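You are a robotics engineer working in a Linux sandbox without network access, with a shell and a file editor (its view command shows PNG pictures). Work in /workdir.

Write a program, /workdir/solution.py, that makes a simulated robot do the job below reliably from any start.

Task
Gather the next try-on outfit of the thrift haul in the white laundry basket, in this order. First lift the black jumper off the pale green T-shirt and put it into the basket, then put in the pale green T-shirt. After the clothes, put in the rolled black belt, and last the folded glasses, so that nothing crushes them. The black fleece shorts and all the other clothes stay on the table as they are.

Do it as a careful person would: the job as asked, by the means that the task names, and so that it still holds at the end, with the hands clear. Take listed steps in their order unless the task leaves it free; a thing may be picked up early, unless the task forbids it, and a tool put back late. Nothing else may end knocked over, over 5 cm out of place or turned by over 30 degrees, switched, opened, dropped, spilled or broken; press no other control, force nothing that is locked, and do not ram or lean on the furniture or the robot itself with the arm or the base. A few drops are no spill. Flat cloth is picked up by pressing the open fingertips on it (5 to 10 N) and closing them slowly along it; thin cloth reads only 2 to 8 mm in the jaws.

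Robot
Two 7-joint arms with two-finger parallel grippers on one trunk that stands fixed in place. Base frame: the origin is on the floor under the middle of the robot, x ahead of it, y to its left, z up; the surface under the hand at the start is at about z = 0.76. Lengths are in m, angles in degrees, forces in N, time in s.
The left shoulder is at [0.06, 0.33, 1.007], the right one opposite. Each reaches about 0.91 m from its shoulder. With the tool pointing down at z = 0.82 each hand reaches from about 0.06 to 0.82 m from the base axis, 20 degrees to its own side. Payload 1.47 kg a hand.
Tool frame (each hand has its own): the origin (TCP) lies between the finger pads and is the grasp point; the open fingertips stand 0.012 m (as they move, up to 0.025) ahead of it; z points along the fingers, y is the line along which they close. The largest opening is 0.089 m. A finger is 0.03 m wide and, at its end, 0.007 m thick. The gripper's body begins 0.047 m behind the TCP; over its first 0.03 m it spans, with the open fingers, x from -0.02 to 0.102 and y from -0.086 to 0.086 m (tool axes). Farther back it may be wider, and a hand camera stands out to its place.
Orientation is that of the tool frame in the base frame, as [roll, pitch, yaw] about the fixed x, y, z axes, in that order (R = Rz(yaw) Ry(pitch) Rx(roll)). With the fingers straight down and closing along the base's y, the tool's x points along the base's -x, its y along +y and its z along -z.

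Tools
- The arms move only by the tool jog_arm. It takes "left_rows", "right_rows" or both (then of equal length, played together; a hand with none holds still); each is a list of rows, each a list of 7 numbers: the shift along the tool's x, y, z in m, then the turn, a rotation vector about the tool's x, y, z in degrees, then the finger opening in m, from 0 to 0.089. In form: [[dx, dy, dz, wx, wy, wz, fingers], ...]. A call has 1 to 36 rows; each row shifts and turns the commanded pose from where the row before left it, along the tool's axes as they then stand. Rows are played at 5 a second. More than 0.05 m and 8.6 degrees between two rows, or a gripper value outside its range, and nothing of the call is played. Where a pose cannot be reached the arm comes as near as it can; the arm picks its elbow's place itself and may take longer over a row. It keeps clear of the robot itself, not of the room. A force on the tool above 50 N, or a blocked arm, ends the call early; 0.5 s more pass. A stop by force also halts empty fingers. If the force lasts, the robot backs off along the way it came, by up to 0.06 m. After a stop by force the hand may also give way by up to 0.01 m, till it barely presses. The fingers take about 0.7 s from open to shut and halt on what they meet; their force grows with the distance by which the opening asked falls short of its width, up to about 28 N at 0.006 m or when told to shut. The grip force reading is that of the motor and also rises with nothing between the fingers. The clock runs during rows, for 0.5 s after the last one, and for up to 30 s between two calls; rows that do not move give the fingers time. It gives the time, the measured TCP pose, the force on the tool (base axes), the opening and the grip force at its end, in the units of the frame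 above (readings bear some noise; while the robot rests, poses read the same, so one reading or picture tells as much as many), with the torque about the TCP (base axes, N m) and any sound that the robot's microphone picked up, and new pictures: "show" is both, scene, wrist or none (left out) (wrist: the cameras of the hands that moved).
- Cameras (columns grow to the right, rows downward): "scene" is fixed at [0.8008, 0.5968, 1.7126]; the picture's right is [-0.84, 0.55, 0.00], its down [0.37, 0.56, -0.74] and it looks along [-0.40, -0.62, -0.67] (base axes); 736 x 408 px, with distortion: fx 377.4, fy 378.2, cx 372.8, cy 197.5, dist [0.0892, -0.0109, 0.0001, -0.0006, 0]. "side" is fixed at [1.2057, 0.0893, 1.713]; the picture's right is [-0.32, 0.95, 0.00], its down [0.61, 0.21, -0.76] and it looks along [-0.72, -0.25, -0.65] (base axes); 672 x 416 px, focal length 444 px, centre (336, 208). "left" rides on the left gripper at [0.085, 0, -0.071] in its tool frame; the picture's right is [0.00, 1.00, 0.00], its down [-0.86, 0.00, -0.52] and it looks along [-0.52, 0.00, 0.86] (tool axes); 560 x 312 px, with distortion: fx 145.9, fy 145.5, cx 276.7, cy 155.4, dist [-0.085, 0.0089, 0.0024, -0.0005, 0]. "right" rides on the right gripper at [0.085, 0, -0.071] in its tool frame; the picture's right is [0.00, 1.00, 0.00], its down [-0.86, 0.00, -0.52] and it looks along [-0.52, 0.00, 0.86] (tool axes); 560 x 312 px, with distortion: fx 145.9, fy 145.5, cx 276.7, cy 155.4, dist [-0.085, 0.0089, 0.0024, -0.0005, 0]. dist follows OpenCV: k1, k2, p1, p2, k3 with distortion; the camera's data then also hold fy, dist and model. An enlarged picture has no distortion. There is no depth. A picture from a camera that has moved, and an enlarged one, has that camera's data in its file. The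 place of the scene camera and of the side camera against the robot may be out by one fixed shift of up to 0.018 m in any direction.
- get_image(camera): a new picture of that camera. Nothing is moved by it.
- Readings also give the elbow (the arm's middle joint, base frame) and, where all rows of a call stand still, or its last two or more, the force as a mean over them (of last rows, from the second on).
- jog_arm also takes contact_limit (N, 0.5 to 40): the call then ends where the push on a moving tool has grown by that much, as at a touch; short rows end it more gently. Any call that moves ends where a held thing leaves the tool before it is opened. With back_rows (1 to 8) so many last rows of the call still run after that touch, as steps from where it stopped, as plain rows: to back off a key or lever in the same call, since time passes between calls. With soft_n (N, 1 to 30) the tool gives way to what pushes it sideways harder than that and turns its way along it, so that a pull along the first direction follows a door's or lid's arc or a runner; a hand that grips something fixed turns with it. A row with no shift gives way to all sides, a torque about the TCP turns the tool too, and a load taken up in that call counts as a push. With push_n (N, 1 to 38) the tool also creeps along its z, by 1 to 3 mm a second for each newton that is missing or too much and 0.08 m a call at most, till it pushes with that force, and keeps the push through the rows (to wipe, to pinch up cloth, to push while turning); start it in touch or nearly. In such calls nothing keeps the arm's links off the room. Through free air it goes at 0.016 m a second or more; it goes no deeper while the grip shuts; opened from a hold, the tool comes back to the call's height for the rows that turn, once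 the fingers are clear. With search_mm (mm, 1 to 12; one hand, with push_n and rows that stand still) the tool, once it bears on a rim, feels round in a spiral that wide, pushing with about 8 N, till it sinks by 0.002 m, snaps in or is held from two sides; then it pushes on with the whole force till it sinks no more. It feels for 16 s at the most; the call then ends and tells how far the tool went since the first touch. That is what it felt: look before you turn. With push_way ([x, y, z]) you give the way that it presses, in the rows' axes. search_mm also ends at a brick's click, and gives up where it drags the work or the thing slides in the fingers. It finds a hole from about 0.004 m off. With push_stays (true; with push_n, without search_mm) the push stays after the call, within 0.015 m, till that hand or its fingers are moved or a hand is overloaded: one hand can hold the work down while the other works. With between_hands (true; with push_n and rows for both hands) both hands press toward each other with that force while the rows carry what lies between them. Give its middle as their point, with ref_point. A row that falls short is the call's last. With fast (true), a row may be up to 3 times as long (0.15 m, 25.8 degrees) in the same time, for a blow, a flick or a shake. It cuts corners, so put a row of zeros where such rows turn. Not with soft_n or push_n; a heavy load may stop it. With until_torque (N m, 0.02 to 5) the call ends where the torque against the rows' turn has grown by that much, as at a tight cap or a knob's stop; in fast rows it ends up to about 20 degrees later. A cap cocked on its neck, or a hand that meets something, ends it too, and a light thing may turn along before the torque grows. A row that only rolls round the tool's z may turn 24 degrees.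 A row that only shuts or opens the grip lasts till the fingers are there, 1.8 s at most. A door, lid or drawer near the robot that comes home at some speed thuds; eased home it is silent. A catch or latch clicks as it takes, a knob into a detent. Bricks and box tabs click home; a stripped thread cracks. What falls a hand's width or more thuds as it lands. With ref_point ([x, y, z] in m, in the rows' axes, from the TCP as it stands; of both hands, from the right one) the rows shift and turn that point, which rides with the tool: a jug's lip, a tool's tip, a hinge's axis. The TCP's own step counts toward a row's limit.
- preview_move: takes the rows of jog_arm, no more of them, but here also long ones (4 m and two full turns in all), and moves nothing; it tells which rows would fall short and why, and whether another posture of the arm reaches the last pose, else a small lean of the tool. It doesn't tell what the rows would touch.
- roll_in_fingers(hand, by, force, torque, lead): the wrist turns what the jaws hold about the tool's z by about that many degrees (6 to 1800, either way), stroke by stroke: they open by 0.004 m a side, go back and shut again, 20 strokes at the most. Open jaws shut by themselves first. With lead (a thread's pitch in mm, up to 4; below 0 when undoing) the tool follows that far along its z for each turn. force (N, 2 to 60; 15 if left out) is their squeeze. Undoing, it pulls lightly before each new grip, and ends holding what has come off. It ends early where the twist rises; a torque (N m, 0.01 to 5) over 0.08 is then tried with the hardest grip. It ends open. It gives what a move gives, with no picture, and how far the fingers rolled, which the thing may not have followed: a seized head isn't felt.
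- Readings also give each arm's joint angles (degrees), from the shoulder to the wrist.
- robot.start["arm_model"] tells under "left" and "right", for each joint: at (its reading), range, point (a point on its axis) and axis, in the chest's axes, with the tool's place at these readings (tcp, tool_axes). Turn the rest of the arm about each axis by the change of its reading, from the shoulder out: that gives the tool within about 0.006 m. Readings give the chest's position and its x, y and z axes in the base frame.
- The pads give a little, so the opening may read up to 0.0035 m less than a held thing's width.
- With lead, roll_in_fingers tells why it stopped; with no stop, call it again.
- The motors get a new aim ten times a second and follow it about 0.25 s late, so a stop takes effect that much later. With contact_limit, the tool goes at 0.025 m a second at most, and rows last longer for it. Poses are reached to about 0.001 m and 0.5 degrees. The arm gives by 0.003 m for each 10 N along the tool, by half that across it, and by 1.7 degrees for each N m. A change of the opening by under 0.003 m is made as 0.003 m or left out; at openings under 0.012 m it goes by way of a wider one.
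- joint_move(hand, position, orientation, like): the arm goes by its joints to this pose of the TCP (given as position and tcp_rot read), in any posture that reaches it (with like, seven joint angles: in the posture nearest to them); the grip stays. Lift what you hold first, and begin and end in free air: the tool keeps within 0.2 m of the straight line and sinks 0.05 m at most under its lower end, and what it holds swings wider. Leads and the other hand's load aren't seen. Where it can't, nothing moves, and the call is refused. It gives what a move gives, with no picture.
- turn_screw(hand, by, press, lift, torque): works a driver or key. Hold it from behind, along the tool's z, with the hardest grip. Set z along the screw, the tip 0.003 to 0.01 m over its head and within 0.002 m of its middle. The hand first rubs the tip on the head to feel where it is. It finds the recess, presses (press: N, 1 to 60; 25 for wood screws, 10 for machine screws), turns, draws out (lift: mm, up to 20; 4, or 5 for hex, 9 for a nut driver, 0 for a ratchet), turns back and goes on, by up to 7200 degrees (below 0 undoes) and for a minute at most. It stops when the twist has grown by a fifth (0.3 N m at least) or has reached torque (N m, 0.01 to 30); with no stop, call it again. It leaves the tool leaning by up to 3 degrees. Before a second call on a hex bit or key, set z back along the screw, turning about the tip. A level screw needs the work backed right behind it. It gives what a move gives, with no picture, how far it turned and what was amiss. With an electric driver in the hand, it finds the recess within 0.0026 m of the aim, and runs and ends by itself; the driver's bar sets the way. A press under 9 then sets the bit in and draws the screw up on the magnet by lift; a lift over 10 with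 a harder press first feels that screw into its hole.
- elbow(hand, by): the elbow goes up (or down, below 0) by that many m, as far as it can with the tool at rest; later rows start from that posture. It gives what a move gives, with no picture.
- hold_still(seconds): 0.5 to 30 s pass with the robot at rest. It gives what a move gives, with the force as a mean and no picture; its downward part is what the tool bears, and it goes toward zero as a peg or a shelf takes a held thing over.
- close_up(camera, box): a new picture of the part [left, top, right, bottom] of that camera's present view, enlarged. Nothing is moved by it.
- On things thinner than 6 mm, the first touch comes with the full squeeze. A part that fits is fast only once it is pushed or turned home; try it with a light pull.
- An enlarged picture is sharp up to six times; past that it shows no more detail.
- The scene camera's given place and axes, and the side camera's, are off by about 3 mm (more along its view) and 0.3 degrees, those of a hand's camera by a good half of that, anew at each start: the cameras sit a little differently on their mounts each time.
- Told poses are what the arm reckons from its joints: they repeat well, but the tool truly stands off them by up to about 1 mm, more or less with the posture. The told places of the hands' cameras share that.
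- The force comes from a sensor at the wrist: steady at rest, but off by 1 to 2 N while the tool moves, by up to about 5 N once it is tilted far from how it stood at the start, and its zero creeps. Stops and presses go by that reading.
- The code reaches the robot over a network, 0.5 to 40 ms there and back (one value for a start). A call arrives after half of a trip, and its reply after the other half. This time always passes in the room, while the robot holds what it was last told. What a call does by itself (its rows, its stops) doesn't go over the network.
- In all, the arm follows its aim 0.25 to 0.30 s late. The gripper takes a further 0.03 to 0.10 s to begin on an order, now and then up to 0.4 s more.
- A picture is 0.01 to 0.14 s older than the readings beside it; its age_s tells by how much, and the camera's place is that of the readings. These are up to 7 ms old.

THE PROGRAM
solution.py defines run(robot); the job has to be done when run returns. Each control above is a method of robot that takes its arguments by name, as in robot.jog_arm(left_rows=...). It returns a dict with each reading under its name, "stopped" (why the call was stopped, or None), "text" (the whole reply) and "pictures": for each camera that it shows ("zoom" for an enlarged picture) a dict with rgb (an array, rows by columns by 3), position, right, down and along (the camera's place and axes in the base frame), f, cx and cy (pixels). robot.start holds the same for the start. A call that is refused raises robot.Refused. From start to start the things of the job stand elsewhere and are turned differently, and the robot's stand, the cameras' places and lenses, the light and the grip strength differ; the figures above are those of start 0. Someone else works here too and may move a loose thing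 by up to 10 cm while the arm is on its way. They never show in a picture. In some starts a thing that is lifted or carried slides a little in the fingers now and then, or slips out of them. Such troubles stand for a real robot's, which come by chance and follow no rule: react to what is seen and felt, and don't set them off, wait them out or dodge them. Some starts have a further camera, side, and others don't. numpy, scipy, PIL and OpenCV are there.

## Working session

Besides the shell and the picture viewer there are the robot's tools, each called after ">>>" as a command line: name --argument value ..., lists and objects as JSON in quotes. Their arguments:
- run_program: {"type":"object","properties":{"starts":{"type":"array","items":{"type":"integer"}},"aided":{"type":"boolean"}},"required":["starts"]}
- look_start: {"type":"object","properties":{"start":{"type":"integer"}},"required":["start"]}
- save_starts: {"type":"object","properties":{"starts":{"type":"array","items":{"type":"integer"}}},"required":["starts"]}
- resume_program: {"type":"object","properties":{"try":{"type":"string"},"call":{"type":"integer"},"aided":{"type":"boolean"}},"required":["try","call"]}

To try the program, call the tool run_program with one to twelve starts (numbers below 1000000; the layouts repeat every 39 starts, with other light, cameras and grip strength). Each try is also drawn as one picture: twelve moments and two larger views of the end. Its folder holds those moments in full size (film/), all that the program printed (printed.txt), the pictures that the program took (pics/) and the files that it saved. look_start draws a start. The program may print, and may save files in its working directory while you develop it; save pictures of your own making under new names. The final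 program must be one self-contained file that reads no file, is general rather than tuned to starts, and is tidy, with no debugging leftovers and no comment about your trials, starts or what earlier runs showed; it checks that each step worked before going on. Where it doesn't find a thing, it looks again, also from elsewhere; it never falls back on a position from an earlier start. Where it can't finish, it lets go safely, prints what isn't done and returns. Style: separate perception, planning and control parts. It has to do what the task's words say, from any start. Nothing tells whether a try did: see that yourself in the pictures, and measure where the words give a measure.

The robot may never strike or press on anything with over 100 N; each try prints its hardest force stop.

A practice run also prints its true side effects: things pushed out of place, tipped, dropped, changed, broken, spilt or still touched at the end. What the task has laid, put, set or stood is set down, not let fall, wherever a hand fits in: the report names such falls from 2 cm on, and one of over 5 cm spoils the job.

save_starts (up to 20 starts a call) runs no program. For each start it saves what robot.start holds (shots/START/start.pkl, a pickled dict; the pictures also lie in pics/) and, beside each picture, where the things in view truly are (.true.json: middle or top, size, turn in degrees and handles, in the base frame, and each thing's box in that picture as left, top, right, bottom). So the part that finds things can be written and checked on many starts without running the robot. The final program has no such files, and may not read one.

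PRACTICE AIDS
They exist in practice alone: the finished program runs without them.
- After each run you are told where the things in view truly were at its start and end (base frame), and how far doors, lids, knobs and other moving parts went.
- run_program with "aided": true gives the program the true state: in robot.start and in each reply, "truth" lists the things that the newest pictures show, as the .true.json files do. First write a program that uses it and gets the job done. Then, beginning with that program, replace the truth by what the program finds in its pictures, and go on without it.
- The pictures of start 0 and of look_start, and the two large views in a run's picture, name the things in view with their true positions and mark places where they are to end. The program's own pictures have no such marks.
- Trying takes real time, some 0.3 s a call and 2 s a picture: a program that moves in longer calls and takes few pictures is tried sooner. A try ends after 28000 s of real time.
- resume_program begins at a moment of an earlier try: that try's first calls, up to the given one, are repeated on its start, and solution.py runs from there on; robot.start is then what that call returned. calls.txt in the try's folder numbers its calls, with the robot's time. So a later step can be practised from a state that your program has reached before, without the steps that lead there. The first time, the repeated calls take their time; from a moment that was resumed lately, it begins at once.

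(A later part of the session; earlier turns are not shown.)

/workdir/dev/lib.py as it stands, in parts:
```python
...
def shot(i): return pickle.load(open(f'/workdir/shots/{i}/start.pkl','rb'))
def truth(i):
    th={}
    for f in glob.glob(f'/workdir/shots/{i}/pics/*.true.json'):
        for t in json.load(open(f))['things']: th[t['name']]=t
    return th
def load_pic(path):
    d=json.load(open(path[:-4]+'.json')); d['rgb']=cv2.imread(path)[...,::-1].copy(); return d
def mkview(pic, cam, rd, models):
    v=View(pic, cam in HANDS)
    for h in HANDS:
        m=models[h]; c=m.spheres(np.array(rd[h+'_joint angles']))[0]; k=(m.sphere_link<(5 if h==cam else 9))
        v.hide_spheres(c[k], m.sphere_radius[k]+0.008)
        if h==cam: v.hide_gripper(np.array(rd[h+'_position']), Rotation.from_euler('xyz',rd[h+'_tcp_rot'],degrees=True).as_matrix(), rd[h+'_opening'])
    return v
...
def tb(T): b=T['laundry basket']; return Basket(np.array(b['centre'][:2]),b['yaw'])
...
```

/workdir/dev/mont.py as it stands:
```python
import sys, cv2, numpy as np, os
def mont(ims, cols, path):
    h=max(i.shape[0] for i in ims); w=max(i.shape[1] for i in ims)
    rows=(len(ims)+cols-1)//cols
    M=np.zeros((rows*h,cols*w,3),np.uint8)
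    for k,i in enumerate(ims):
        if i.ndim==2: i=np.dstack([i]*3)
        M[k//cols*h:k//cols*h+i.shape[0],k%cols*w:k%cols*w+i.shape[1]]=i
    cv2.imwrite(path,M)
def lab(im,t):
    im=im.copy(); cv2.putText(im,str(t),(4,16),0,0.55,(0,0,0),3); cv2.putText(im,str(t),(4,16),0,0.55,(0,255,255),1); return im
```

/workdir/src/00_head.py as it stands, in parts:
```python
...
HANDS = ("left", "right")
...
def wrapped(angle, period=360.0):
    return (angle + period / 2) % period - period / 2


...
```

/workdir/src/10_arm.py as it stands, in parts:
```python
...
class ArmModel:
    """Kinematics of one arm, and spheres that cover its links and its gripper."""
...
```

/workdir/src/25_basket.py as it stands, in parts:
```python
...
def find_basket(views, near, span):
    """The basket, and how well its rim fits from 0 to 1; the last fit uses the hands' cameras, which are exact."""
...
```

View /workdir/out/a.png

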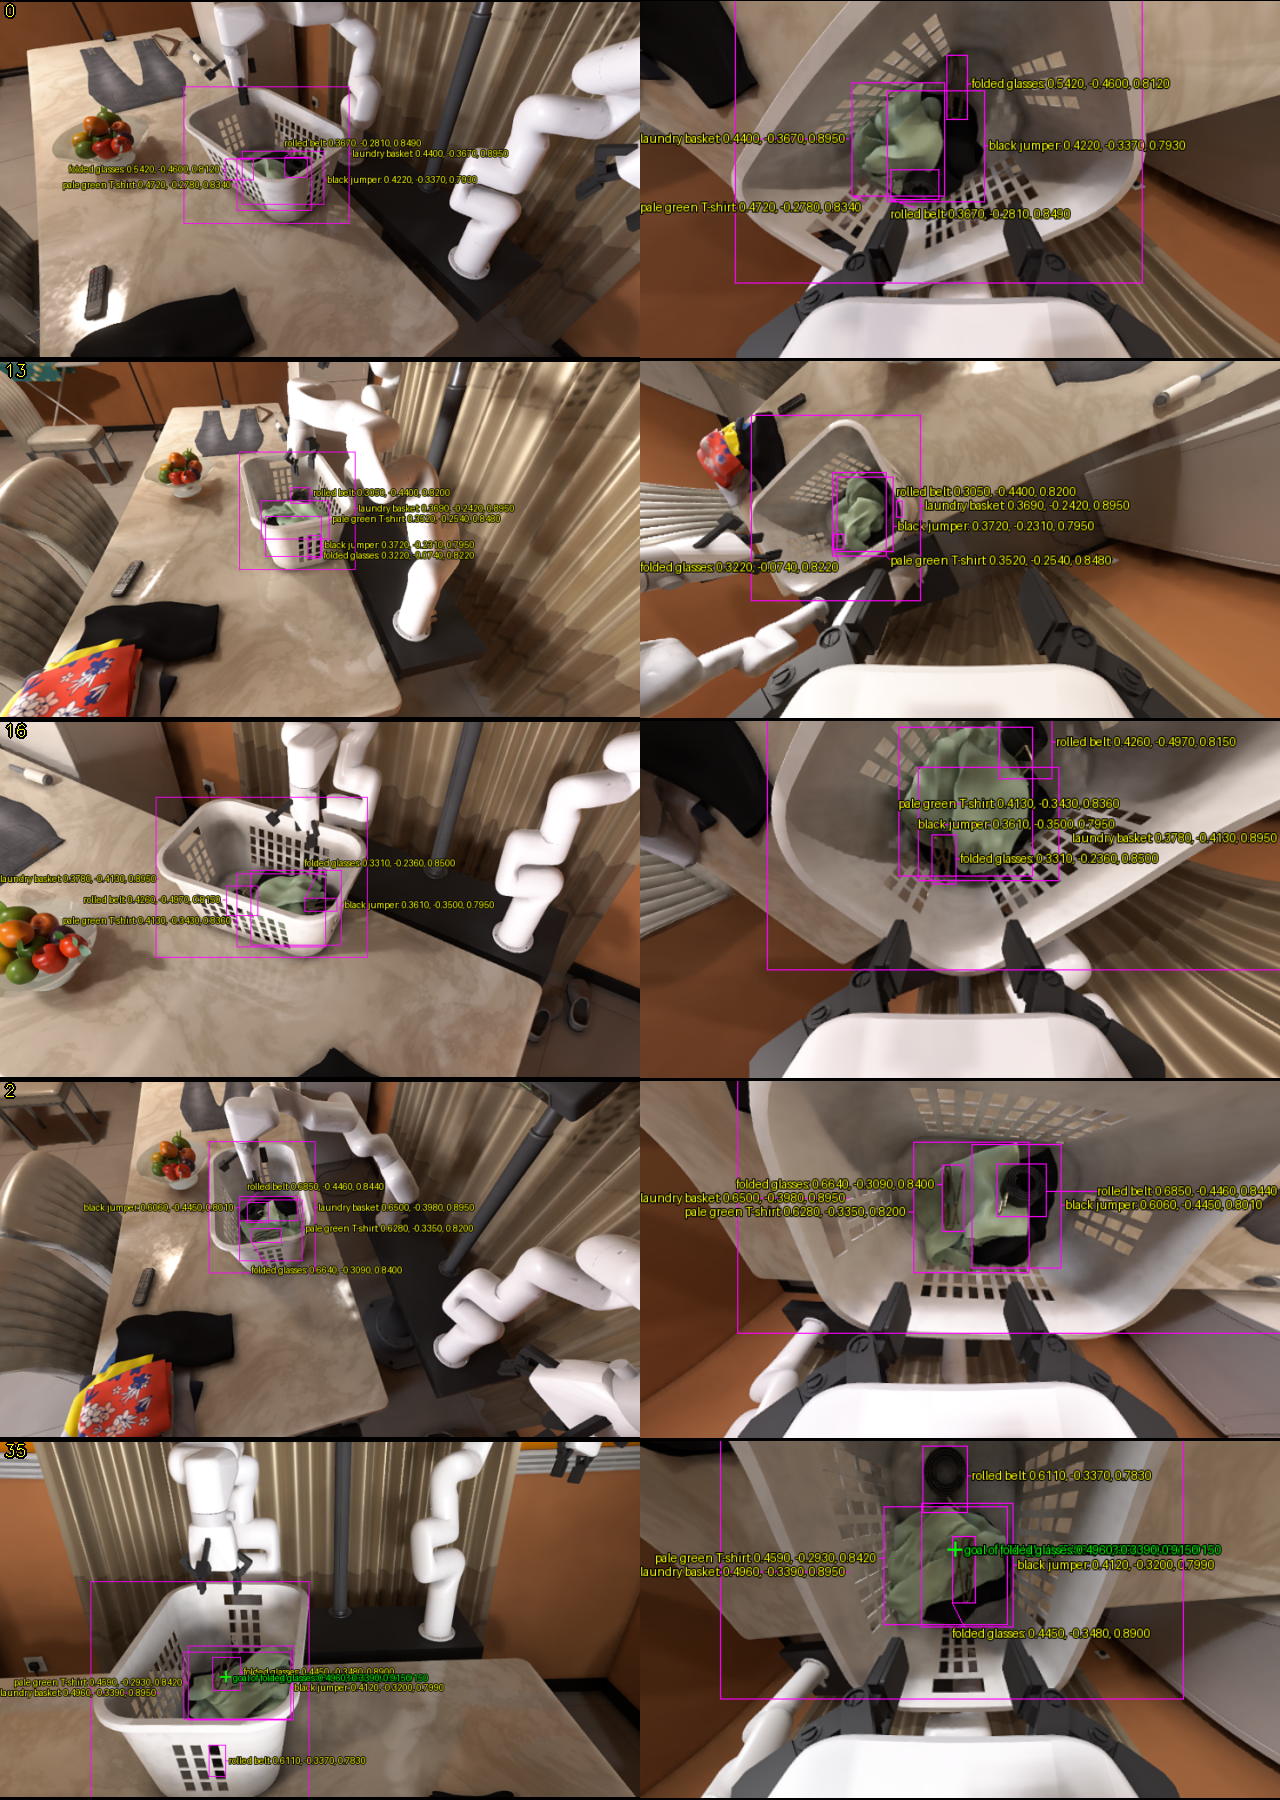

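```bash
cd /workdir; cat dev/exp_belt.py; ls runs; for d in runs/005* runs/006* runs/008*; do echo == $d; cut -c1-170 $d/printed.txt | head -30; [ -f $d/log.txt ] && cut -c1-170 $d/log.txt | head -30; done
```

```text
def run(robot):
    spy = Spy(robot); job = Job(spy); log = spy.log
    b = spy.truth['laundry basket']; job.planner.basket = Basket(np.array(b['centre'][:2]), b['yaw'])
    arm = job.take_turn('left'); m = arm.model
    for rel, off in [(90, 0), (60, 0), (120, 0), (40, 0), (140, 0), (90, 0.022)]:
        job.rig.picture('scene'); job.rig.picture('left')
        t = spy.truth['rolled belt']; c = np.array(t['centre'][:2]) - (0.017 + off) * heading(t['yaw'])
        p = at_height(c, 0.86); roll = wrapped(m.roll_for(p, t['yaw'] + rel), 180.)
        if arm.point[2] > 1: job.travel(arm, m.stance(at_height(p, HOVER_Z), 0, roll))
        arm.glide(m.stance(p, 0, roll)); arm.glide(m.stance(at_height(p, .825), 0, roll))
        job.rig.picture('left')
        hit = arm.feel_down(0.783, 3.0); z = arm.point[2]
        t1 = spy.truth['rolled belt']
        if hit and z > 0.80:
            log(rel, off, 'HIT', z, arm.point - p, t['centre'], t1['centre'], t1['yaw']); arm.rise(0.86); continue
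        arm.set_jaws(0.0, 2); w = arm.width; f = arm._read('wrist_force')
        arm.rise(0.86, step=.015); job.rig.picture('left'); t2 = spy.truth['rolled belt']
        log(rel, off, 'z', z, hit, 'w', w, f, 'up', arm.width, arm._read('wrist_force'), arm._read('ft_torque'), t['centre'], t['yaw'], t1['centre'], t2)
        arm.glide(m.stance(at_height(p, z + .012), 0, roll), step=.02); arm.feel_down(0.775, 2.5); log('  down', arm.point[2])
        arm.set_jaws(WIDE_OPEN, 2); arm.rise(0.86, step=.015)
003_start0
004_start0
005_start0
005_start27
005_start3
005_start5
005_start8
005_start9
006_start1
006_start26
006_start7
006_start8
007_start0
007_start17
007_start22
007_start38
008_start0
008_start17
008_start22
009_start0
009_start13
009_start16
009_start22
009_start27
009_start32
010_start2
010_start26
011_start0
011_start13
011_start16
011_start2
011_start32
011_start35
== runs/005_start0
 left t 7.3 [0.6574, 0.1719, 0.8508] [179.9, 0.2, -169.8] F [-0.3, 0.1, 0.4] o 0.0888 g 0.0 [48.0, 44.4, -45.4, 86.0, 33.7, 63.7, -174.1]
STOP stopped in row 11 (left hand): the force on the tool changed by as much as was asked; the commanded pose now lies on the row's line, as far along as the tool got
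touch left t 10.1 [0.6577, 0.172, 0.8077] [-179.9, 0.1, -169.8] F [-0.5, 0.1, 2.9] o 0.0892 g 0.6 [42.5, 45.0, -36.5, 88.0, 30.1, 56.9, -172.4]
press left t 11.7 [0.658, 0.1706, 0.8036] [-179.7, 0.2, -169.9] F [-1.2, -0.9, 6.8] o 0.0897 g 1.5 [42.3, 45.3, -36.0, 88.1, 30.4, 56.3, -172.6]
closed left t 15.4 [0.6594, 0.1674, 0.8157] [-179.3, 0.7, -170.1] F [0.6, -3.6, 10.0] o 0.0204 g 25.1 [42.4, 44.0, -36.0, 88.1, 29.7, 56.6, -172.3]
 left t 22.0 [0.5579, 0.0953, 1.5415] [-131.0, 58.4, -151.2] F [0.4, 0.3, -2.5] o 0.0147 g 20.9 [59.9, -0.4, -34.1, 56.5, -1.4, 53.9, -154.1]
 left t 23.5 [0.5577, 0.0957, 1.5418] [-131.0, 58.4, -151.2] F [0.4, 0.4, -2.4] o 0.0147 g 21.1 [59.9, -0.4, -34.1, 56.5, -1.4, 53.9, -154.1]
     black jumper [0.598, 0.067, 1.377] 1.579 0.14 [[0.596, 0.102, 1.519], [0.583, 0.084, 1.513], [0.557, 0.15, 1.387], [0.645, 0.159, 1.418]] None
     laundry basket [0.44, -0.367, 0.895] None None None 105.0
     pale green T-shirt [0.603, 0.197, 0.77] 0.807 0.33 [[0.753, 0.139, 0.762], [0.761, 0.15, 0.771], [0.705, 0.139, 0.765], [0.7, 0.138, 0.768]] None
     black jumper [0.598, 0.067, 1.377] 1.579 0.14 [[0.596, 0.102, 1.519], [0.583, 0.084, 1.513], [0.557, 0.15, 1.387], [0.645, 0.159, 1.418]] None
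     laundry basket [0.44, -0.367, 0.895] None None None 105.0
     pale green T-shirt [0.603, 0.197, 0.77] 0.807 0.33 [[0.753, 0.139, 0.762], [0.761, 0.15, 0.771], [0.705, 0.139, 0.765], [0.7, 0.138, 0.768]] None
== runs/005_start27
 left t 10.6 [0.657, 0.1821, 0.8514] [-179.9, 0.2, -88.9] F [-0.3, -0.2, 0.0] o 0.0887 g 0.0 [44.9, 42.2, -41.5, 87.1, 29.9, 62.2, -92.2]
STOP stopped in row 11 (left hand): the force on the tool changed by as much as was asked; the commanded pose now lies on the row's line, as far along as the tool got
touch left t 13.3 [0.6581, 0.182, 0.808] [180.0, 0.1, -88.8] F [0.0, -0.3, 2.7] o 0.0887 g 0.5 [43.0, 45.5, -38.4, 88.2, 31.6, 57.5, -93.2]
press left t 14.9 [0.6585, 0.1823, 0.8042] [179.9, -0.2, -88.9] F [-1.3, 0.3, 6.1] o 0.0891 g 0.5 [42.6, 45.8, -38.0, 88.2, 31.9, 57.3, -93.5]
closed left t 19.0 [0.6589, 0.1823, 0.8166] [-179.6, -0.1, -88.9] F [-2.1, 0.1, 8.9] o 0.015 g 26.1 [42.9, 44.4, -38.3, 88.4, 30.8, 57.7, -92.9]
 left t 25.0 [0.5534, 0.0984, 1.5449] [-110.2, -14.4, -110.0] F [-0.8, 0.2, -2.1] o 0.0122 g 19.2 [63.8, -1.9, -36.9, 57.8, -2.6, 53.2, -73.6]
 left t 26.5 [0.5531, 0.0982, 1.544] [-110.2, -14.4, -110.0] F [-0.5, 0.1, -2.4] o 0.0122 g 19.7 [63.9, -2.1, -36.7, 58.2, -2.9, 53.0, -73.5]
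     black jumper [0.58, 0.045, 1.322] 1.559 0.13 [[0.662, 0.007, 1.015], [0.598, 0.096, 1.527], [0.643, 0.121, 1.381], [0.67, 0.09, 1.398]] None
     laundry basket [0.455, -0.355, 0.895] None None None 97.0
     pale green T-shirt [0.618, 0.182, 0.77] 0.801 0.32 [[0.755, 0.118, 0.761], [0.742, 0.128, 0.801], [0.712, 0.115, 0.765], [0.709, 0.111, 0.767]] None
     black jumper [0.58, 0.045, 1.322] 1.559 0.13 [[0.661, 0.007, 1.014], [0.598, 0.096, 1.527], [0.643, 0.121, 1.381], [0.671, 0.09, 1.398]] None
     laundry basket [0.455, -0.355, 0.895] None None None 97.0
     pale green T-shirt [0.618, 0.182, 0.77] 0.801 0.32 [[0.755, 0.118, 0.761], [0.742, 0.128, 0.801], [0.712, 0.115, 0.765], [0.709, 0.111, 0.767]] None
== runs/005_start3
 left t 8.1 [0.6554, 0.0513, 0.8494] [179.9, 0.1, -175.3] F [-0.1, -0.7, 0.0] o 0.0888 g 0.0 [171.6, -59.6, -120.9, 70.3, -50.0, 75.7, -127.1]
STOP stopped in row 12 (left hand): the force on the tool changed by as much as was asked; the commanded pose now lies on the row's line, as far along as the tool got
touch left t 11.0 [0.6563, 0.0516, 0.8005] [179.8, 0.1, -175.3] F [-0.3, -0.2, 2.3] o 0.0888 g 0.5 [172.3, -62.9, -123.9, 71.8, -51.7, 70.8, -126.3]
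press left t 12.6 [0.6575, 0.0516, 0.7962] [179.7, 0.2, -175.2] F [-1.5, 0.5, 5.6] o 0.0888 g 1.0 [172.4, -63.3, -124.1, 71.7, -52.1, 70.5, -126.1]
closed left t 17.5 [0.6576, 0.0491, 0.8028] [-179.8, 0.6, -175.1] F [0.0, -1.8, 7.6] o 0.0124 g 21.9 [172.0, -62.9, -123.3, 72.0, -52.2, 70.6, -125.8]
 left t 23.3 [0.5554, 0.1, 1.5447] [-125.8, 54.7, -145.5] F [0.4, -0.1, -3.9] o 0.0105 g 17.7 [132.3, -21.1, -70.1, 54.4, -48.3, 62.8, -132.2]
 left t 24.8 [0.5553, 0.0996, 1.5452] [-125.7, 54.6, -145.5] F [0.0, 0.1, -2.5] o 0.0105 g 17.5 [132.6, -21.1, -70.4, 54.2, -48.3, 62.8, -132.3]
     black jumper [0.598, 0.083, 1.351] 1.568 0.15 [[0.612, 0.115, 1.358], [0.477, 0.045, 1.029], [0.536, 0.154, 1.288], [0.682, 0.168, 1.365]] None
     laundry basket [0.494, -0.391, 0.895] None None None -11.0
     pale green T-shirt [0.611, 0.172, 0.77] 0.8 0.32 [[0.753, 0.112, 0.779], [0.753, 0.115, 0.794], [0.71, 0.107, 0.765], [0.708, 0.103, 0.767]] None
     black jumper [0.598, 0.083, 1.351] 1.568 0.15 [[0.612, 0.115, 1.358], [0.475, 0.046, 1.029], [0.536, 0.155, 1.289], [0.682, 0.168, 1.365]] None
     laundry basket [0.494, -0.391, 0.895] None None None -11.0
     pale green T-shirt [0.611, 0.172, 0.77] 0.8 0.32 [[0.753, 0.112, 0.779], [0.753, 0.115, 0.794], [0.71, 0.107, 0.765], [0.708, 0.103, 0.767]] None
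== runs/005_start5
 left t 10.2 [0.6579, 0.1214, 0.8501] [179.8, -0.3, -89.0] F [0.1, 0.1, -0.2] o 0.0888 g 0.0 [52.2, 49.6, -49.1, 80.0, 38.8, 68.0, -90.5]
STOP stopped in row 12 (left hand): the force on the tool changed by as much as was asked; the commanded pose now lies on the row's line, as far along as the tool got
touch left t 13.0 [0.6579, 0.1219, 0.8077] [179.7, -0.2, -89.0] F [0.0, 0.1, 2.4] o 0.0888 g 0.4 [51.7, 53.0, -47.5, 81.6, 41.3, 63.8, -91.9]
press left t 14.6 [0.658, 0.1216, 0.8034] [179.9, -0.2, -89.0] F [-1.0, 0.9, 7.0] o 0.0891 g 0.7 [51.7, 53.2, -47.1, 81.9, 41.4, 63.1, -91.9]
closed left t 18.5 [0.6586, 0.12, 0.8155] [-179.9, -0.6, -88.9] F [-1.5, -0.9, 9.4] o 0.0183 g 24.0 [51.6, 52.0, -47.2, 81.6, 40.7, 63.9, -91.5]
 left t 24.2 [0.5495, 0.0987, 1.5436] [-110.5, -18.7, -108.6] F [0.3, 0.2, -2.9] o 0.0153 g 15.3 [87.8, -5.4, -55.3, 59.7, -10.4, 52.7, -65.6]
 left t 25.7 [0.5496, 0.0997, 1.5434] [-110.3, -18.6, -108.7] F [0.1, 0.2, -2.7] o 0.0153 g 16.0 [87.8, -5.7, -55.1, 60.1, -10.8, 52.5, -65.6]
     black jumper [0.599, 0.08, 1.332] 1.55 0.14 [[0.669, 0.011, 1.023], [0.585, 0.169, 1.526], [0.615, 0.192, 1.375], [0.645, 0.17, 1.378]] None
     laundry basket [0.459, -0.409, 0.895] None None None 105.0
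     pale green T-shirt [0.619, 0.181, 0.771] 0.801 0.32 [[0.753, 0.121, 0.781], [0.756, 0.128, 0.8], [0.714, 0.117, 0.765], [0.71, 0.115, 0.767]] None
     black jumper [0.599, 0.08, 1.332] 1.55 0.14 [[0.669, 0.011, 1.023], [0.585, 0.169, 1.526], [0.615, 0.192, 1.375], [0.645, 0.17, 1.378]] None
     laundry basket [0.459, -0.409, 0.895] None None None 105.0
     pale green T-shirt [0.619, 0.181, 0.771] 0.801 0.32 [[0.753, 0.121, 0.781], [0.756, 0.128, 0.8], [0.714, 0.117, 0.765], [0.71, 0.115, 0.767]] None
== runs/005_start8
 left t 7.9 [0.6176, 0.062, 0.8508] [-179.7, 0.1, -85.5] F [0.0, -0.3, 0.4] o 0.0888 g 0.1 [62.3, 47.6, -51.5, 85.4, 39.0, 65.9, -81.6]
STOP stopped in row 13 (left hand): the force on the tool changed by as much as was asked; the commanded pose now lies on the row's line, as far along as the tool got
touch left t 10.9 [0.6171, 0.0626, 0.8004] [-179.8, 0.0, -85.5] F [0.4, -0.5, 2.9] o 0.0888 g 0.1 [60.6, 50.8, -47.6, 87.4, 41.0, 60.3, -82.8]
press left t 12.5 [0.6174, 0.0624, 0.7974] [-179.8, 0.0, -85.4] F [-0.6, -0.5, 6.9] o 0.0892 g 0.7 [60.4, 51.0, -47.2, 87.4, 41.2, 59.9, -82.8]
closed left t 16.6 [0.6182, 0.0618, 0.805] [-179.6, 0.1, -85.7] F [0.7, -0.4, 7.7] o 0.0141 g 19.1 [60.3, 50.3, -47.3, 87.0, 40.2, 60.5, -82.5]
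 left t 22.5 [0.5515, 0.0995, 1.5449] [-111.8, -28.2, -104.6] F [-0.3, 0.0, -2.6] o 0.0115 g 14.3 [92.6, -5.4, -59.9, 59.2, -10.7, 52.7, -55.4]
 left t 24.0 [0.5516, 0.0998, 1.5448] [-111.9, -28.2, -104.6] F [-0.4, 0.2, -2.6] o 0.0115 g 14.7 [92.5, -5.4, -59.9, 59.2, -10.7, 52.8, -55.5]
     black jumper [0.592, 0.074, 1.357] 1.565 0.16 [[0.673, 0.057, 1.038], [0.622, 0.188, 1.429], [0.604, 0.165, 1.351], [0.652, 0.12, 1.293]] None
     laundry basket [0.648, -0.363, 0.895] None None None 135.0
     pale green T-shirt [0.607, 0.178, 0.77] 0.8 0.33 [[0.739, 0.111, 0.762], [0.74, 0.117, 0.765], [0.701, 0.11, 0.768], [0.699, 0.108, 0.77]] None
     black jumper [0.592, 0.074, 1.357] 1.565 0.16 [[0.674, 0.057, 1.038], [0.622, 0.188, 1.429], [0.604, 0.165, 1.351], [0.652, 0.12, 1.293]] None
     laundry basket [0.648, -0.363, 0.895] None None None 135.0
     pale green T-shirt [0.607, 0.178, 0.77] 0.8 0.33 [[0.739, 0.111, 0.762], [0.74, 0.117, 0.765], [0.701, 0.11, 0.768], [0.699, 0.108, 0.77]] None
== runs/005_start9
 left t 6.5 [0.6378, 0.1216, 0.8503] [179.8, 0.3, -175.2] F [0.2, 0.0, 0.3] o 0.0887 g 0.1 [47.0, 39.8, -35.6, 88.0, 25.1, 60.2, -170.0]
STOP stopped in row 11 (left hand): the force on the tool changed by as much as was asked; the commanded pose now lies on the row's line, as far along as the tool got
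touch left t 9.2 [0.6368, 0.1213, 0.8106] [179.6, 0.4, -175.2] F [-0.1, -0.3, 2.4] o 0.0887 g 0.2 [46.8, 43.0, -34.6, 89.8, 27.3, 55.7, -171.3]
press left t 10.8 [0.6374, 0.124, 0.802] [179.3, 0.4, -174.9] F [-1.8, 2.4, 8.7] o 0.09 g 1.7 [46.4, 43.9, -34.2, 89.9, 27.4, 54.9, -171.1]
closed left t 15.3 [0.6404, 0.1244, 0.8151] [179.8, 0.7, -174.8] F [-1.1, 3.3, 14.9] o 0.0203 g 21.2 [45.9, 42.7, -33.9, 89.4, 26.7, 55.6, -170.9]
 left t 21.1 [0.5534, 0.0981, 1.5404] [-129.7, 58.3, -150.5] F [-1.0, -3.9, -0.7] o 0.0128 g 20.2 [58.1, -2.7, -30.6, 59.6, -3.2, 52.3, -153.2]
 left t 22.6 [0.5534, 0.0981, 1.5405] [-129.8, 58.2, -150.6] F [-1.2, -3.5, -0.7] o 0.0128 g 19.5 [58.0, -2.6, -30.8, 59.4, -3.0, 52.5, -153.3]
     black jumper [0.608, 0.077, 1.414] 1.58 0.15 [[0.617, 0.093, 1.479], [0.625, 0.125, 1.492], [0.591, 0.138, 1.369], [0.647, 0.188, 1.423]] None
     laundry basket [0.527, -0.415, 0.895] None None None -98.0
     pale green T-shirt [0.611, 0.165, 0.77] 0.801 0.32 [[0.757, 0.117, 0.766], [0.754, 0.119, 0.787], [0.711, 0.107, 0.765], [0.709, 0.105, 0.767]] None
     black jumper [0.608, 0.077, 1.414] 1.58 0.15 [[0.617, 0.093, 1.479], [0.625, 0.125, 1.492], [0.591, 0.138, 1.369], [0.647, 0.188, 1.422]] None
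     laundry basket [0.527, -0.415, 0.895] None None None -98.0
     pale green T-shirt [0.611, 0.165, 0.77] 0.801 0.32 [[0.757, 0.117, 0.766], [0.754, 0.119, 0.787], [0.711, 0.107, 0.765], [0.709, 0.105, 0.767]] None
== runs/006_start1
jm right 3.4 [0.3902, -0.33, 1.38] [1.8, -16.5, -1.0, 65.5, -0.7, 111.1, 0.5] want [0.0, -17.0, 0.0, 66.0, 0.0, 111.0, 0.0] None []
jm left 6.9 [0.3784, 0.2443, 1.3801] [12.4, -16.9, 1.5, 65.9, 0.8, 110.7, -0.4] want [15.0, -17.0, 0.0, 66.0, 0.0, 111.0, 0.0] None []
jog left 9.5 [0.3058, 0.1629, 1.0498] [22.4, -36.2, 8.8, 134.9, 5.0, 81.3, -5.5] want [34.0, -36.0, 0.0, 135.0, 0.0, 81.0, 0.0] None []
jog left 12.1 [0.3072, 0.1613, 0.9204] [7.4, -34.6, 25.1, 153.2, 16.6, 59.8, 55.5] want [34.0, -31.0, 0.0, 154.0, 0.0, 58.0, 70.0] None []
jog left 14.8 [0.3076, 0.1611, 1.1498] [22.4, -32.3, 7.7, 115.9, 4.0, 95.9, -4.8] want [34.0, -32.0, 0.0, 116.0, 0.0, 96.0, 0.0] None []
jog left 17.2 [0.3234, -0.1139, 1.0991] [35.4, 9.3, 26.8, 84.9, -4.0, 86.9, 2.9] want [59.0, 8.0, 0.0, 85.0, 0.0, 87.0, 0.0] None []
jog right 19.9 [0.1722, -0.6403, 1.3791] [-22.0, -20.1, -25.7, 65.0, -17.2, 113.4, 12.7] want [-70.0, -17.0, 0.0, 66.0, 0.0, 111.0, 0.0] None []
jog left 21.6 [0.4149, -0.1999, 1.1725] [51.4, 44.0, 21.9, 21.2, -17.7, 105.0, 3.4] want [nan, nan, nan, nan, nan, nan, nan] None ['left hand out of reach, approached as 
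elbow left 22.7 [0.4149, -0.1991, 1.1735] [51.1, 43.3, 21.9, 22.3, -17.5, 104.5, 3.6] want [nan, nan, nan, nan, nan, nan, nan] None ['left hand out of reach, approached a
refused NaN is not a number from -1000 to 1000
jm left 22.7 [0.4149, -0.1991, 1.1735] [51.1, 43.3, 21.9, 22.3, -17.5, 104.5, 3.6] want [nan, nan, nan, nan, nan, nan, nan] None ['left hand out of reach, approached as f
== runs/006_start26
jm right 3.5 [0.3901, -0.3302, 1.3796] [0.5, -16.8, -0.2, 65.9, -0.4, 110.8, 0.0] want [0.0, -17.0, 0.0, 66.0, 0.0, 111.0, 0.0] None []
jm left 6.8 [0.379, 0.2447, 1.3803] [13.4, -16.3, 0.9, 65.2, 0.6, 111.3, -0.4] want [15.0, -17.0, 0.0, 66.0, 0.0, 111.0, 0.0] None []
jog left 9.4 [0.4123, 0.1743, 1.0498] [16.5, -18.3, 6.4, 121.7, 1.9, 76.5, -1.8] want [24.0, -18.0, 0.0, 122.0, 0.0, 76.0, 0.0] None []
jog left 11.9 [0.4125, 0.1733, 0.92] [7.4, -13.2, 16.0, 138.4, 4.4, 54.4, 66.5] want [24.0, -13.0, 0.0, 139.0, 0.0, 54.0, 70.0] None []
jog left 14.7 [0.3327, 0.2097, 1.15] [22.5, -32.1, 0.8, 116.1, 0.5, 95.8, -0.8] want [24.0, -32.0, 0.0, 116.0, 0.0, 96.0, 0.0] None []
jog left 17.6 [0.4194, -0.0535, 1.1008] [33.6, 10.5, 15.3, 82.5, -2.7, 87.3, 1.7] want [47.0, 10.0, 0.0, 83.0, 0.0, 87.0, 0.0] None []
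jog right 20.3 [0.1737, -0.641, 1.3789] [-23.2, -19.8, -25.1, 65.1, -16.8, 113.1, 12.2] want [-70.0, -17.0, 0.0, 66.0, 0.0, 111.0, 0.0] None []
jog left 22.3 [0.445, -0.1786, 1.1733] [49.1, 40.5, 12.9, 27.0, -9.6, 101.7, 2.9] want [nan, nan, nan, nan, nan, nan, nan] None ['left hand out of reach, approached as fa
elbow left 23.1 [0.4455, -0.1786, 1.1728] [49.1, 40.5, 12.9, 27.1, -9.6, 101.7, 2.9] want [nan, nan, nan, nan, nan, nan, nan] None ['left hand out of reach, approached as
refused NaN is not a number from -1000 to 1000
jm left 23.1 [0.4455, -0.1786, 1.1728] [49.1, 40.5, 12.9, 27.1, -9.6, 101.7, 2.9] want [nan, nan, nan, nan, nan, nan, nan] None ['left hand out of reach, approached as fa
== runs/006_start7
jm right 3.5 [0.3897, -0.3303, 1.38] [2.6, -16.9, -1.6, 66.1, -0.7, 110.7, 0.6] want [0.0, -17.0, 0.0, 66.0, 0.0, 111.0, 0.0] None []
jm left 6.9 [0.3783, 0.2446, 1.3801] [15.3, -16.8, -0.2, 65.9, -0.1, 110.8, 0.0] want [15.0, -17.0, 0.0, 66.0, 0.0, 111.0, 0.0] None []
jog left 9.8 [0.3411, 0.3842, 1.0497] [3.0, -38.8, -10.0, 136.3, -6.3, 82.2, 7.0] want [-11.0, -38.0, 0.0, 136.0, 0.0, 82.0, 0.0] None []
jog left 12.4 [0.342, 0.3842, 0.9206] [-14.0, -34.2, 2.9, 155.4, 2.1, 58.9, 68.1] want [-11.0, -34.0, 0.0, 156.0, 0.0, 59.0, 70.0] None []
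jog left 15.0 [0.3545, 0.3864, 1.1495] [2.7, -32.0, -8.5, 115.6, -4.8, 96.3, 5.5] want [-11.0, -32.0, 0.0, 116.0, 0.0, 96.0, 0.0] None []
jog left 17.3 [0.2877, 0.1136, 1.1003] [26.9, -32.3, 11.6, 123.7, 6.3, 88.0, -6.9] want [44.0, -32.0, 0.0, 124.0, 0.0, 88.0, 0.0] None []
jog right 20.9 [0.1733, -0.6399, 1.3814] [-21.2, -19.8, -25.8, 64.3, -17.8, 113.7, 13.1] want [-70.0, -17.0, 0.0, 66.0, 0.0, 111.0, 0.0] None []
jog left 23.8 [0.4376, -0.1847, 1.1896] [48.2, 40.7, 20.5, 24.9, -15.7, 102.0, 3.6] want [nan, nan, nan, nan, nan, nan, nan] None ['left hand out of reach, approached as 
elbow left 24.6 [0.4372, -0.1849, 1.1885] [48.4, 40.9, 20.4, 24.7, -15.7, 102.1, 3.6] want [nan, nan, nan, nan, nan, nan, nan] None ['left hand out of reach, approached a
refused NaN is not a number from -1000 to 1000
jm left 24.6 [0.4372, -0.1849, 1.1885] [48.4, 40.9, 20.4, 24.7, -15.7, 102.1, 3.6] want [nan, nan, nan, nan, nan, nan, nan] None ['left hand out of reach, approached as f
== runs/006_start8
jm right 3.4 [0.3897, -0.3304, 1.3806] [2.4, -16.3, -1.4, 65.1, -0.9, 111.4, 0.7] want [0.0, -17.0, 0.0, 66.0, 0.0, 111.0, 0.0] None []
jm left 6.8 [0.3788, 0.2449, 1.3799] [15.3, -16.4, -0.3, 65.3, 0.0, 111.3, 0.2] want [15.0, -17.0, 0.0, 66.0, 0.0, 111.0, 0.0] None []
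jog left 9.6 [0.3271, 0.3751, 1.0496] [3.5, -42.4, -9.2, 138.6, -6.1, 83.1, 6.7] want [-10.0, -42.0, 0.0, 138.0, 0.0, 83.0, 0.0] None []
jog left 12.2 [0.3261, 0.3758, 0.9207] [-14.7, -38.8, 4.7, 158.1, 3.3, 60.7, 67.0] want [-10.0, -39.0, 0.0, 158.0, 0.0, 60.0, 70.0] None []
jog left 14.7 [0.3558, 0.3791, 1.1504] [2.5, -32.0, -7.6, 115.5, -4.3, 96.2, 5.1] want [-10.0, -32.0, 0.0, 116.0, 0.0, 96.0, 0.0] None []
jog left 17.0 [0.3288, 0.1205, 1.1001] [24.0, -26.5, 10.5, 119.9, 4.5, 86.5, -4.8] want [38.0, -26.0, 0.0, 120.0, 0.0, 86.0, 0.0] None []
jog right 19.7 [0.1748, -0.6404, 1.3778] [-21.4, -20.4, -25.8, 65.5, -17.3, 113.0, 13.1] want [-70.0, -17.0, 0.0, 66.0, 0.0, 111.0, 0.0] None []
jog left 22.4 [0.4442, -0.1798, 1.1897] [48.4, 40.6, 16.7, 24.8, -12.4, 101.8, 2.8] want [nan, nan, nan, nan, nan, nan, nan] None ['left hand out of reach, approached as 
elbow left 23.2 [0.4443, -0.1799, 1.1888] [48.3, 40.6, 16.7, 25.0, -12.4, 101.7, 2.8] want [nan, nan, nan, nan, nan, nan, nan] None ['left hand out of reach, approached a
refused NaN is not a number from -1000 to 1000
jm left 23.2 [0.4443, -0.1799, 1.1888] [48.3, 40.6, 16.7, 25.0, -12.4, 101.7, 2.8] want [nan, nan, nan, nan, nan, nan, nan] None ['left hand out of reach, approached as f
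== runs/008_start0
11 90 0 z 0.7826 False w 0.0857 [-0.1  0.4  0.4] up 0.0857 [ 0.2  0.  -1.7] [-0.01  0.04 -0.01] [0.33, 0.101, 0.779] 90.0 [0.33, 0.101, 0.779] {'name': 'rolled belt', 'ce
13   down 0.7825
24 60 0 z 0.7825 False w 0.088 [-0.3  0.   0.3] up 0.088 [ 0.1  0.2 -1.6] [-0.04  0.02 -0.01] [0.33, 0.101, 0.779] 90.0 [0.33, 0.101, 0.779] {'name': 'rolled belt', 'cent
26   down 0.7826
34 120 0 HIT 0.8076 [ 0.0004 -0.0006 -0.0524] [0.33, 0.101, 0.779] [0.331, 0.1, 0.779] 91.0
41 40 0 HIT 0.8087 [ 0.00070331 -0.00060259 -0.0513    ] [0.331, 0.1, 0.779] [0.331, 0.1, 0.779] 90.0
48 140 0 HIT 0.8077 [-0.0007 -0.0001 -0.0523] [0.331, 0.1, 0.779] [0.331, 0.1, 0.779] 91.0
58 90 0.022 z 0.7841 False w 0.0857 [-0.5  0.8  2.8] up 0.0857 [ 0.   0.1 -1.7] [-0.06  0.01 -0.01] [0.331, 0.1, 0.779] 91.0 [0.331, 0.1, 0.779] {'name': 'rolled belt', '
60   down 0.7845
== runs/008_start17
11 90 0 z 0.7833 False w 0.0857 [ 0.  -0.1  0.2] up 0.0857 [ 0.1  0.1 -1.5] [-0.01  0.    0.  ] [0.293, 0.15, 0.779] 86.0 [0.293, 0.15, 0.779] {'name': 'rolled belt', 'ce
13   down 0.7835
24 60 0 z 0.7832 False w 0.088 [ 0.2 -0.1  0.2] up 0.088 [-0.1  0.1 -1.7] [-0.01  0.    0.01] [0.293, 0.15, 0.779] 86.0 [0.293, 0.15, 0.779] {'name': 'rolled belt', 'cent
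26   down 0.7834
37 120 0 z 0.7834 False w 0.088 [ 0.  -0.2  0.3] up 0.088 [ 0.   0.  -1.8] [0.01 0.   0.  ] [0.293, 0.15, 0.779] 86.0 [0.293, 0.15, 0.779] {'name': 'rolled belt', 'centre
39   down 0.7841
47 40 0 HIT 0.8079 [-1.41399463e-05  5.85888544e-05 -5.21000000e-02] [0.293, 0.149, 0.779] [0.293, 0.149, 0.779] 86.0
54 140 0 HIT 0.8081 [ 1.08586005e-03 -4.14111456e-05 -5.19000000e-02] [0.293, 0.149, 0.779] [0.293, 0.149, 0.779] 86.0
64 90 0.022 z 0.7827 False w 0.0857 [-0.1  0.   0.1] up 0.0857 [ 0.1 -0.1 -1.8] [-0.03  0.02  0.  ] [0.293, 0.149, 0.779] 86.0 [0.293, 0.149, 0.779] {'name': 'rolled belt
66   down 0.7824
== runs/008_start22
11 90 0 z 0.7826 False w 0.0855 [0.  0.  0.2] up 0.0855 [ 0.2  0.1 -1.8] [ 0.    0.01 -0.01] [0.395, -0.019, 0.779] -88.0 [0.395, -0.019, 0.779] {'name': 'rolled belt', '
13   down 0.7827
24 60 0 z 0.7824 False w 0.0882 [0.1 0.  0.2] up 0.0882 [ 0.1  0.1 -1.7] [-0.01  0.   -0.01] [0.395, -0.02, 0.779] -88.0 [0.395, -0.02, 0.779] {'name': 'rolled belt', 'ce
26   down 0.7826
37 120 0 z 0.7837 False w 0.0882 [0.2 0.  0.1] up 0.0882 [ 0.1  0.1 -1.8] [-0.01  0.01 -0.01] [0.395, -0.02, 0.779] -88.0 [0.395, -0.02, 0.779] {'name': 'rolled belt', 'c
39   down 0.7837
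47 40 0 HIT 0.8073 [ 0.00089329  0.00041036 -0.0527    ] [0.395, -0.02, 0.779] [0.395, -0.02, 0.779] -88.0
54 140 0 HIT 0.8077 [-0.00010671  0.00121036 -0.0523    ] [0.395, -0.02, 0.779] [0.395, -0.019, 0.779] -88.0
64 90 0.022 z 0.7832 False w 0.0855 [ 0.  -0.1  0. ] up 0.0855 [ 0.2  0.  -1.6] [0.05 0.02 0.  ] [0.395, -0.019, 0.779] -88.0 [0.395, -0.019, 0.779] {'name': 'rolled belt
66   down 0.7828
```

```bash
cd /workdir; cat > dev/calls.py <<'E'
"""calls.py RUNDIR hand n0 n1 [thing]"""
import sys, json
d,h,a,b=sys.argv[1],sys.argv[2],int(sys.argv[3]),int(sys.argv[4]); th=sys.argv[5] if len(sys.argv)>5 else None
for l in open(d+'/calls.jsonl'):
    r=json.loads(l)
    if a<=r['n']<=b and h+'_position' in r and r['tool'] not in('get_image','close_up'):
        t=[(t['centre'],t.get('yaw'),t.get('tilt')) for t in r.get('truth',[]) if th and th in t['name']]
        print(r['n'],r['tool'][:5],'%.1f'%r['clock'],r[h+'_position'],r[h+'_tcp_rot'],'F',r[h+'_wrist_force'],'T',r[h+'_ft_torque'],r[h+'_opening'],r[h+'_grasp_force'],*t)
E
python3 dev/calls.py runs/011_start35 right 85 91 belt; python3 dev/calls.py runs/011_start35 right 253 258 belt; python3 dev/calls.py runs/011_start16 left 82 88 belt;python3 dev/calls.py runs/011_start2 right 82 88 belt
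```

```text
85 jog_a 128.1 [0.3052, 0.3722, 0.7826] [177.8, -9.8, 81.9] F [0.2, 0.1, -0.1] T [-0.01, 0.04, 0.01] 0.0888 0.0 ([0.301, 0.315, 0.779], -90.0, 1)
86 jog_a 129.2 [0.3054, 0.3722, 0.7829] [177.7, -9.8, 81.9] F [0.4, 0.2, 0.1] T [0.01, -0.01, 0.02] 0.0748 0.1 ([0.301, 0.314, 0.779], -90.0, 1)
87 jog_a 130.2 [0.3054, 0.3722, 0.7828] [177.7, -9.8, 81.9] F [0.0, -0.1, -0.3] T [0.03, 0.0, 0.0] 0.0888 0.0 ([0.301, 0.314, 0.779], -90.0, 1)
88 jog_a 132.5 [0.3012, 0.3432, 0.782] [178.2, -9.8, 80.9] F [0.1, 0.1, -0.4] T [0.01, -0.02, 0.0] 0.0888 0.1 ([0.3, 0.313, 0.779], -91.0, 1)
89 jog_a 133.6 [0.3008, 0.3437, 0.7824] [178.3, -9.8, 80.9] F [-0.5, -0.2, 0.2] T [0.03, 0.02, 0.0] 0.0888 28.0 ([0.299, 0.313, 0.779], -91.0, 1)
90 jog_a 134.6 [0.3008, 0.3436, 0.7823] [178.3, -9.8, 80.9] F [0.0, 0.2, -0.4] T [-0.02, 0.01, -0.01] 0.0888 0.0 ([0.299, 0.313, 0.779], -91.0, 1)
91 jog_a 137.0 [0.3011, 0.3441, 1.1392] [175.3, -23.2, 82.1] F [-0.4, 0.2, -0.8] T [0.02, -0.09, -0.03] 0.0888 0.1 ([0.299, 0.313, 0.779], -92.0, 1)
253 jog_a 332.7 [0.3018, 0.3634, 0.782] [179.2, -9.9, 75.3] F [0.5, 0.1, -0.2] T [-0.01, 0.07, 0.02] 0.0888 0.1 ([0.291, 0.306, 0.779], -97.0, 1)
254 jog_a 334.0 [0.302, 0.3633, 0.7821] [179.2, -9.9, 75.3] F [0.8, 0.2, 0.0] T [-0.01, 0.06, 0.04] 0.0748 0.1 ([0.291, 0.306, 0.779], -97.0, 1)
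255 jog_a 335.0 [0.302, 0.3633, 0.782] [179.2, -9.9, 75.3] F [0.4, 0.0, -0.2] T [0.0, 0.06, 0.02] 0.0888 0.0 ([0.291, 0.306, 0.779], -97.0, 1)
256 jog_a 336.5 [0.2938, 0.3356, 0.7821] [179.2, -9.9, 75.3] F [0.6, -0.1, -0.3] T [0.01, 0.07, 0.02] 0.0888 0.0 ([0.29, 0.306, 0.779], -97.0, 1)
257 jog_a 337.7 [0.2938, 0.3356, 0.7824] [179.2, -9.9, 75.3] F [0.3, -0.2, 0.4] T [-0.03, 0.06, 0.0] 0.0881 27.4 ([0.289, 0.306, 0.779], -97.0, 1)
258 jog_a 339.0 [0.294, 0.3349, 0.8321] [179.2, -10.0, 74.8] F [0.4, 0.2, -2.2] T [0.01, 0.06, 0.02] 0.0881 27.5 ([0.289, 0.306, 0.828], -98.0, 1)
82 jog_a 120.8 [0.2495, -0.0505, 0.7819] [179.9, -0.1, -126.4] F [0.2, -0.2, 0.0] T [0.03, 0.02, 0.0] 0.0889 0.0 ([0.279, -0.009, 0.779], 46.0, 1)
83 jog_a 126.8 [0.2495, -0.0506, 0.7821] [179.9, -0.1, -126.4] F [-0.4, -0.5, 0.6] T [0.01, 0.0, -0.01] 0.076 2.7 ([0.281, -0.009, 0.779], 46.0, 1)
84 jog_a 127.7 [0.2494, -0.0505, 0.782] [179.9, -0.1, -126.4] F [0.1, -0.1, 0.2] T [0.01, 0.0, 0.0] 0.0889 0.0 ([0.281, -0.009, 0.779], 46.0, 1)
85 jog_a 129.3 [0.2655, -0.0268, 0.7821] [-179.9, 0.2, -123.2] F [0.4, -0.4, -0.2] T [0.03, -0.03, 0.0] 0.0889 0.0 ([0.281, -0.007, 0.779], 47.0, 1)
86 jog_a 130.4 [0.2651, -0.027, 0.7823] [-179.9, 0.2, -123.2] F [-0.5, 0.1, 0.6] T [0.03, -0.03, 0.02] 0.0889 20.1 ([0.281, -0.007, 0.779], 47.0, 1)
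87 jog_a 131.4 [0.2652, -0.027, 0.7823] [-179.9, 0.2, -123.2] F [-0.1, -0.3, 0.0] T [0.04, -0.04, 0.0] 0.0889 0.0 ([0.281, -0.007, 0.779], 47.0, 1)
88 jog_a 133.7 [0.2659, -0.0265, 1.1394] [179.7, -0.2, -122.8] F [0.0, -0.3, -0.4] T [0.04, -0.02, 0.01] 0.0889 0.1 ([0.28, -0.006, 0.779], 48.0, 1)
82 jog_a 137.8 [0.4873, 0.0567, 0.7819] [-179.9, 0.0, 13.7] F [0.1, -0.3, 0.5] T [0.03, 0.03, 0.0] 0.0888 0.1 ([0.437, 0.04, 0.779], -158.0, 1)
83 jog_a 138.9 [0.4875, 0.0565, 0.782] [-179.9, 0.0, 13.7] F [0.5, -0.8, 0.4] T [0.04, 0.0, 0.03] 0.0749 0.3 ([0.436, 0.042, 0.779], -158.0, 1)
84 jog_a 139.9 [0.4871, 0.0568, 0.7819] [-179.9, 0.0, 13.7] F [0.1, -0.3, 0.4] T [0.03, 0.01, 0.0] 0.0888 0.0 ([0.436, 0.042, 0.779], -158.0, 1)
85 jog_a 141.4 [0.4585, 0.0492, 0.7827] [-180.0, -0.3, 15.0] F [0.1, -0.4, 0.3] T [0.06, 0.01, 0.0] 0.0888 0.0 ([0.435, 0.04, 0.779], -157.0, 1)
86 jog_a 142.6 [0.4586, 0.0493, 0.7829] [-180.0, -0.3, 15.0] F [-0.3, -0.2, 0.7] T [0.03, 0.0, -0.03] 0.0883 27.8 ([0.435, 0.04, 0.779], -157.0, 1)
87 jog_a 143.9 [0.4592, 0.0493, 0.8328] [179.9, -0.1, 15.0] F [0.3, -0.4, -1.9] T [0.05, 0.03, -0.01] 0.0871 27.9 ([0.433, 0.04, 0.828], -160.0, 1)
88 jog_a 146.0 [0.4604, 0.0492, 1.1386] [-179.9, 0.4, 14.9] F [0.3, 0.1, -1.8] T [-0.01, 0.02, 0.0] 0.0871 28.1 ([0.434, 0.04, 1.134], -160.0, 1)
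```

```bash
cd /workdir; cat >> dev/lib.py <<'E'
def run_views(rd):
    """[(n, camera, path, reading)] for every picture of a run, and the models"""
    i=int(rd.rstrip('/').split('start')[-1])%39; s=shot(i); M={h:ArmModel(h,s) for h in HANDS}
    files=[f for f in sorted(glob.glob(rd+'/pics/*.png')) if not os.path.basename(f).startswith('000')]
    calls=[json.loads(l) for l in open(rd+'/calls.jsonl')]
    calls=[c for c in calls if c['tool'] in('get_image','close_up')]
    return [(c['n'],c['args']['camera'],f,c) for c,f in zip(calls,files)], M
def view_of(e,M): return mkview(load_pic(e[2]),e[1],e[3],M)
def first_views(rd,M):
    s=shot(int(rd.rstrip('/').split('start')[-1])%39)
    return {c:mkview(load_pic(f'{rd}/pics/000_{c}.png'),c,s,M) for c in ('left','right','scene','side') if os.path.exists(f'{rd}/pics/000_{c}.png')}
E
cat > /tmp/t1.py <<'E'
import sys; sys.path.insert(0,'/workdir/dev')
from lib import *
def fit_own(views, near, span):
    for v in views: v.was=v.on_hand; v.on_hand=True
    r=find_basket(views,near,span)
    for v in views: v.on_hand=v.was
    return r
def job(rd):
    E,M=run_views(rd); i=int(rd.split('start')[-1])%39; B=tb(truth(i)); out=[rd]
    fv=first_views(rd,M)
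    ref={c:fit_own([fv[c]],B.centre,.14) for c in ('scene','side') if c in fv}
    out.append(' ref '+' '.join('%s %s %.1f f%.2f'%(c,np.round((b.centre-B.centre)*1000),wrapped(b.yaw-B.yaw,180),f) for c,(b,f) in ref.items()))
    for c in ref:
        s=c+': '
        for e in [e for e in E if e[1]==c][:14]:
            b,f=fit_own([view_of(e,M)],B.centre,.14); d=(b.centre-ref[c][0].centre)*1000
            s+='%.0f,%.0f,%.0f(%.2f) '%(*d,wrapped(b.yaw-ref[c][0].yaw,180),f)
        out.append(s)
    return '\n'.join(out)
from multiprocessing import Pool
cv2.setNumThreads(1)
print(*Pool(4).map(job,sorted(glob.glob('/workdir/runs/011_*'))),sep='\n')
E
nproc; time python3 /tmp/t1.py
```

```text
2multiprocessing.pool.RemoteTraceback: 
"""
Traceback (most recent call last):
  File "/tmp/t1.py", line 16, in job
    b,f=fit_own([view_of(e,M)],B.centre,.14); d=(b.centre-ref[c][0].centre)*1000
                 ~~~~~~~^^^^^
  File "/workdir/dev/lib.py", line 38, in view_of
    def view_of(e,M): return mkview(load_pic(e[2]),e[1],e[3],M)
                             ~~~~~~^^^^^^^^^^^^^^^^^^^^^^^^^^^^
  File "/workdir/dev/lib.py", line 17, in mkview
    m=models[h]; c=m.spheres(np.array(rd[h+'_joint angles']))[0]; k=(m.sphere_link<(5 if h==cam else 9))
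                                      ~~^^^^^^^^^^^^^^^^^^^
KeyError: 'left_joint angles'
"""

The above exception was the direct cause of the following exception:

Traceback (most recent call last):
  File "/tmp/t1.py", line 22, in <module>
    print(*Pool(4).map(job,sorted(glob.glob('/workdir/runs/011_*'))),sep='\n')
           ~~~~~~~~~~~^^^^^^^^^^^^^^^^^^^^^^^^^^^^^^^^^^^^^^^^^^^^^^
KeyError: 'left_joint angles'

real	0m4.112s
user	0m7.265s
sys	0m0.235s
```

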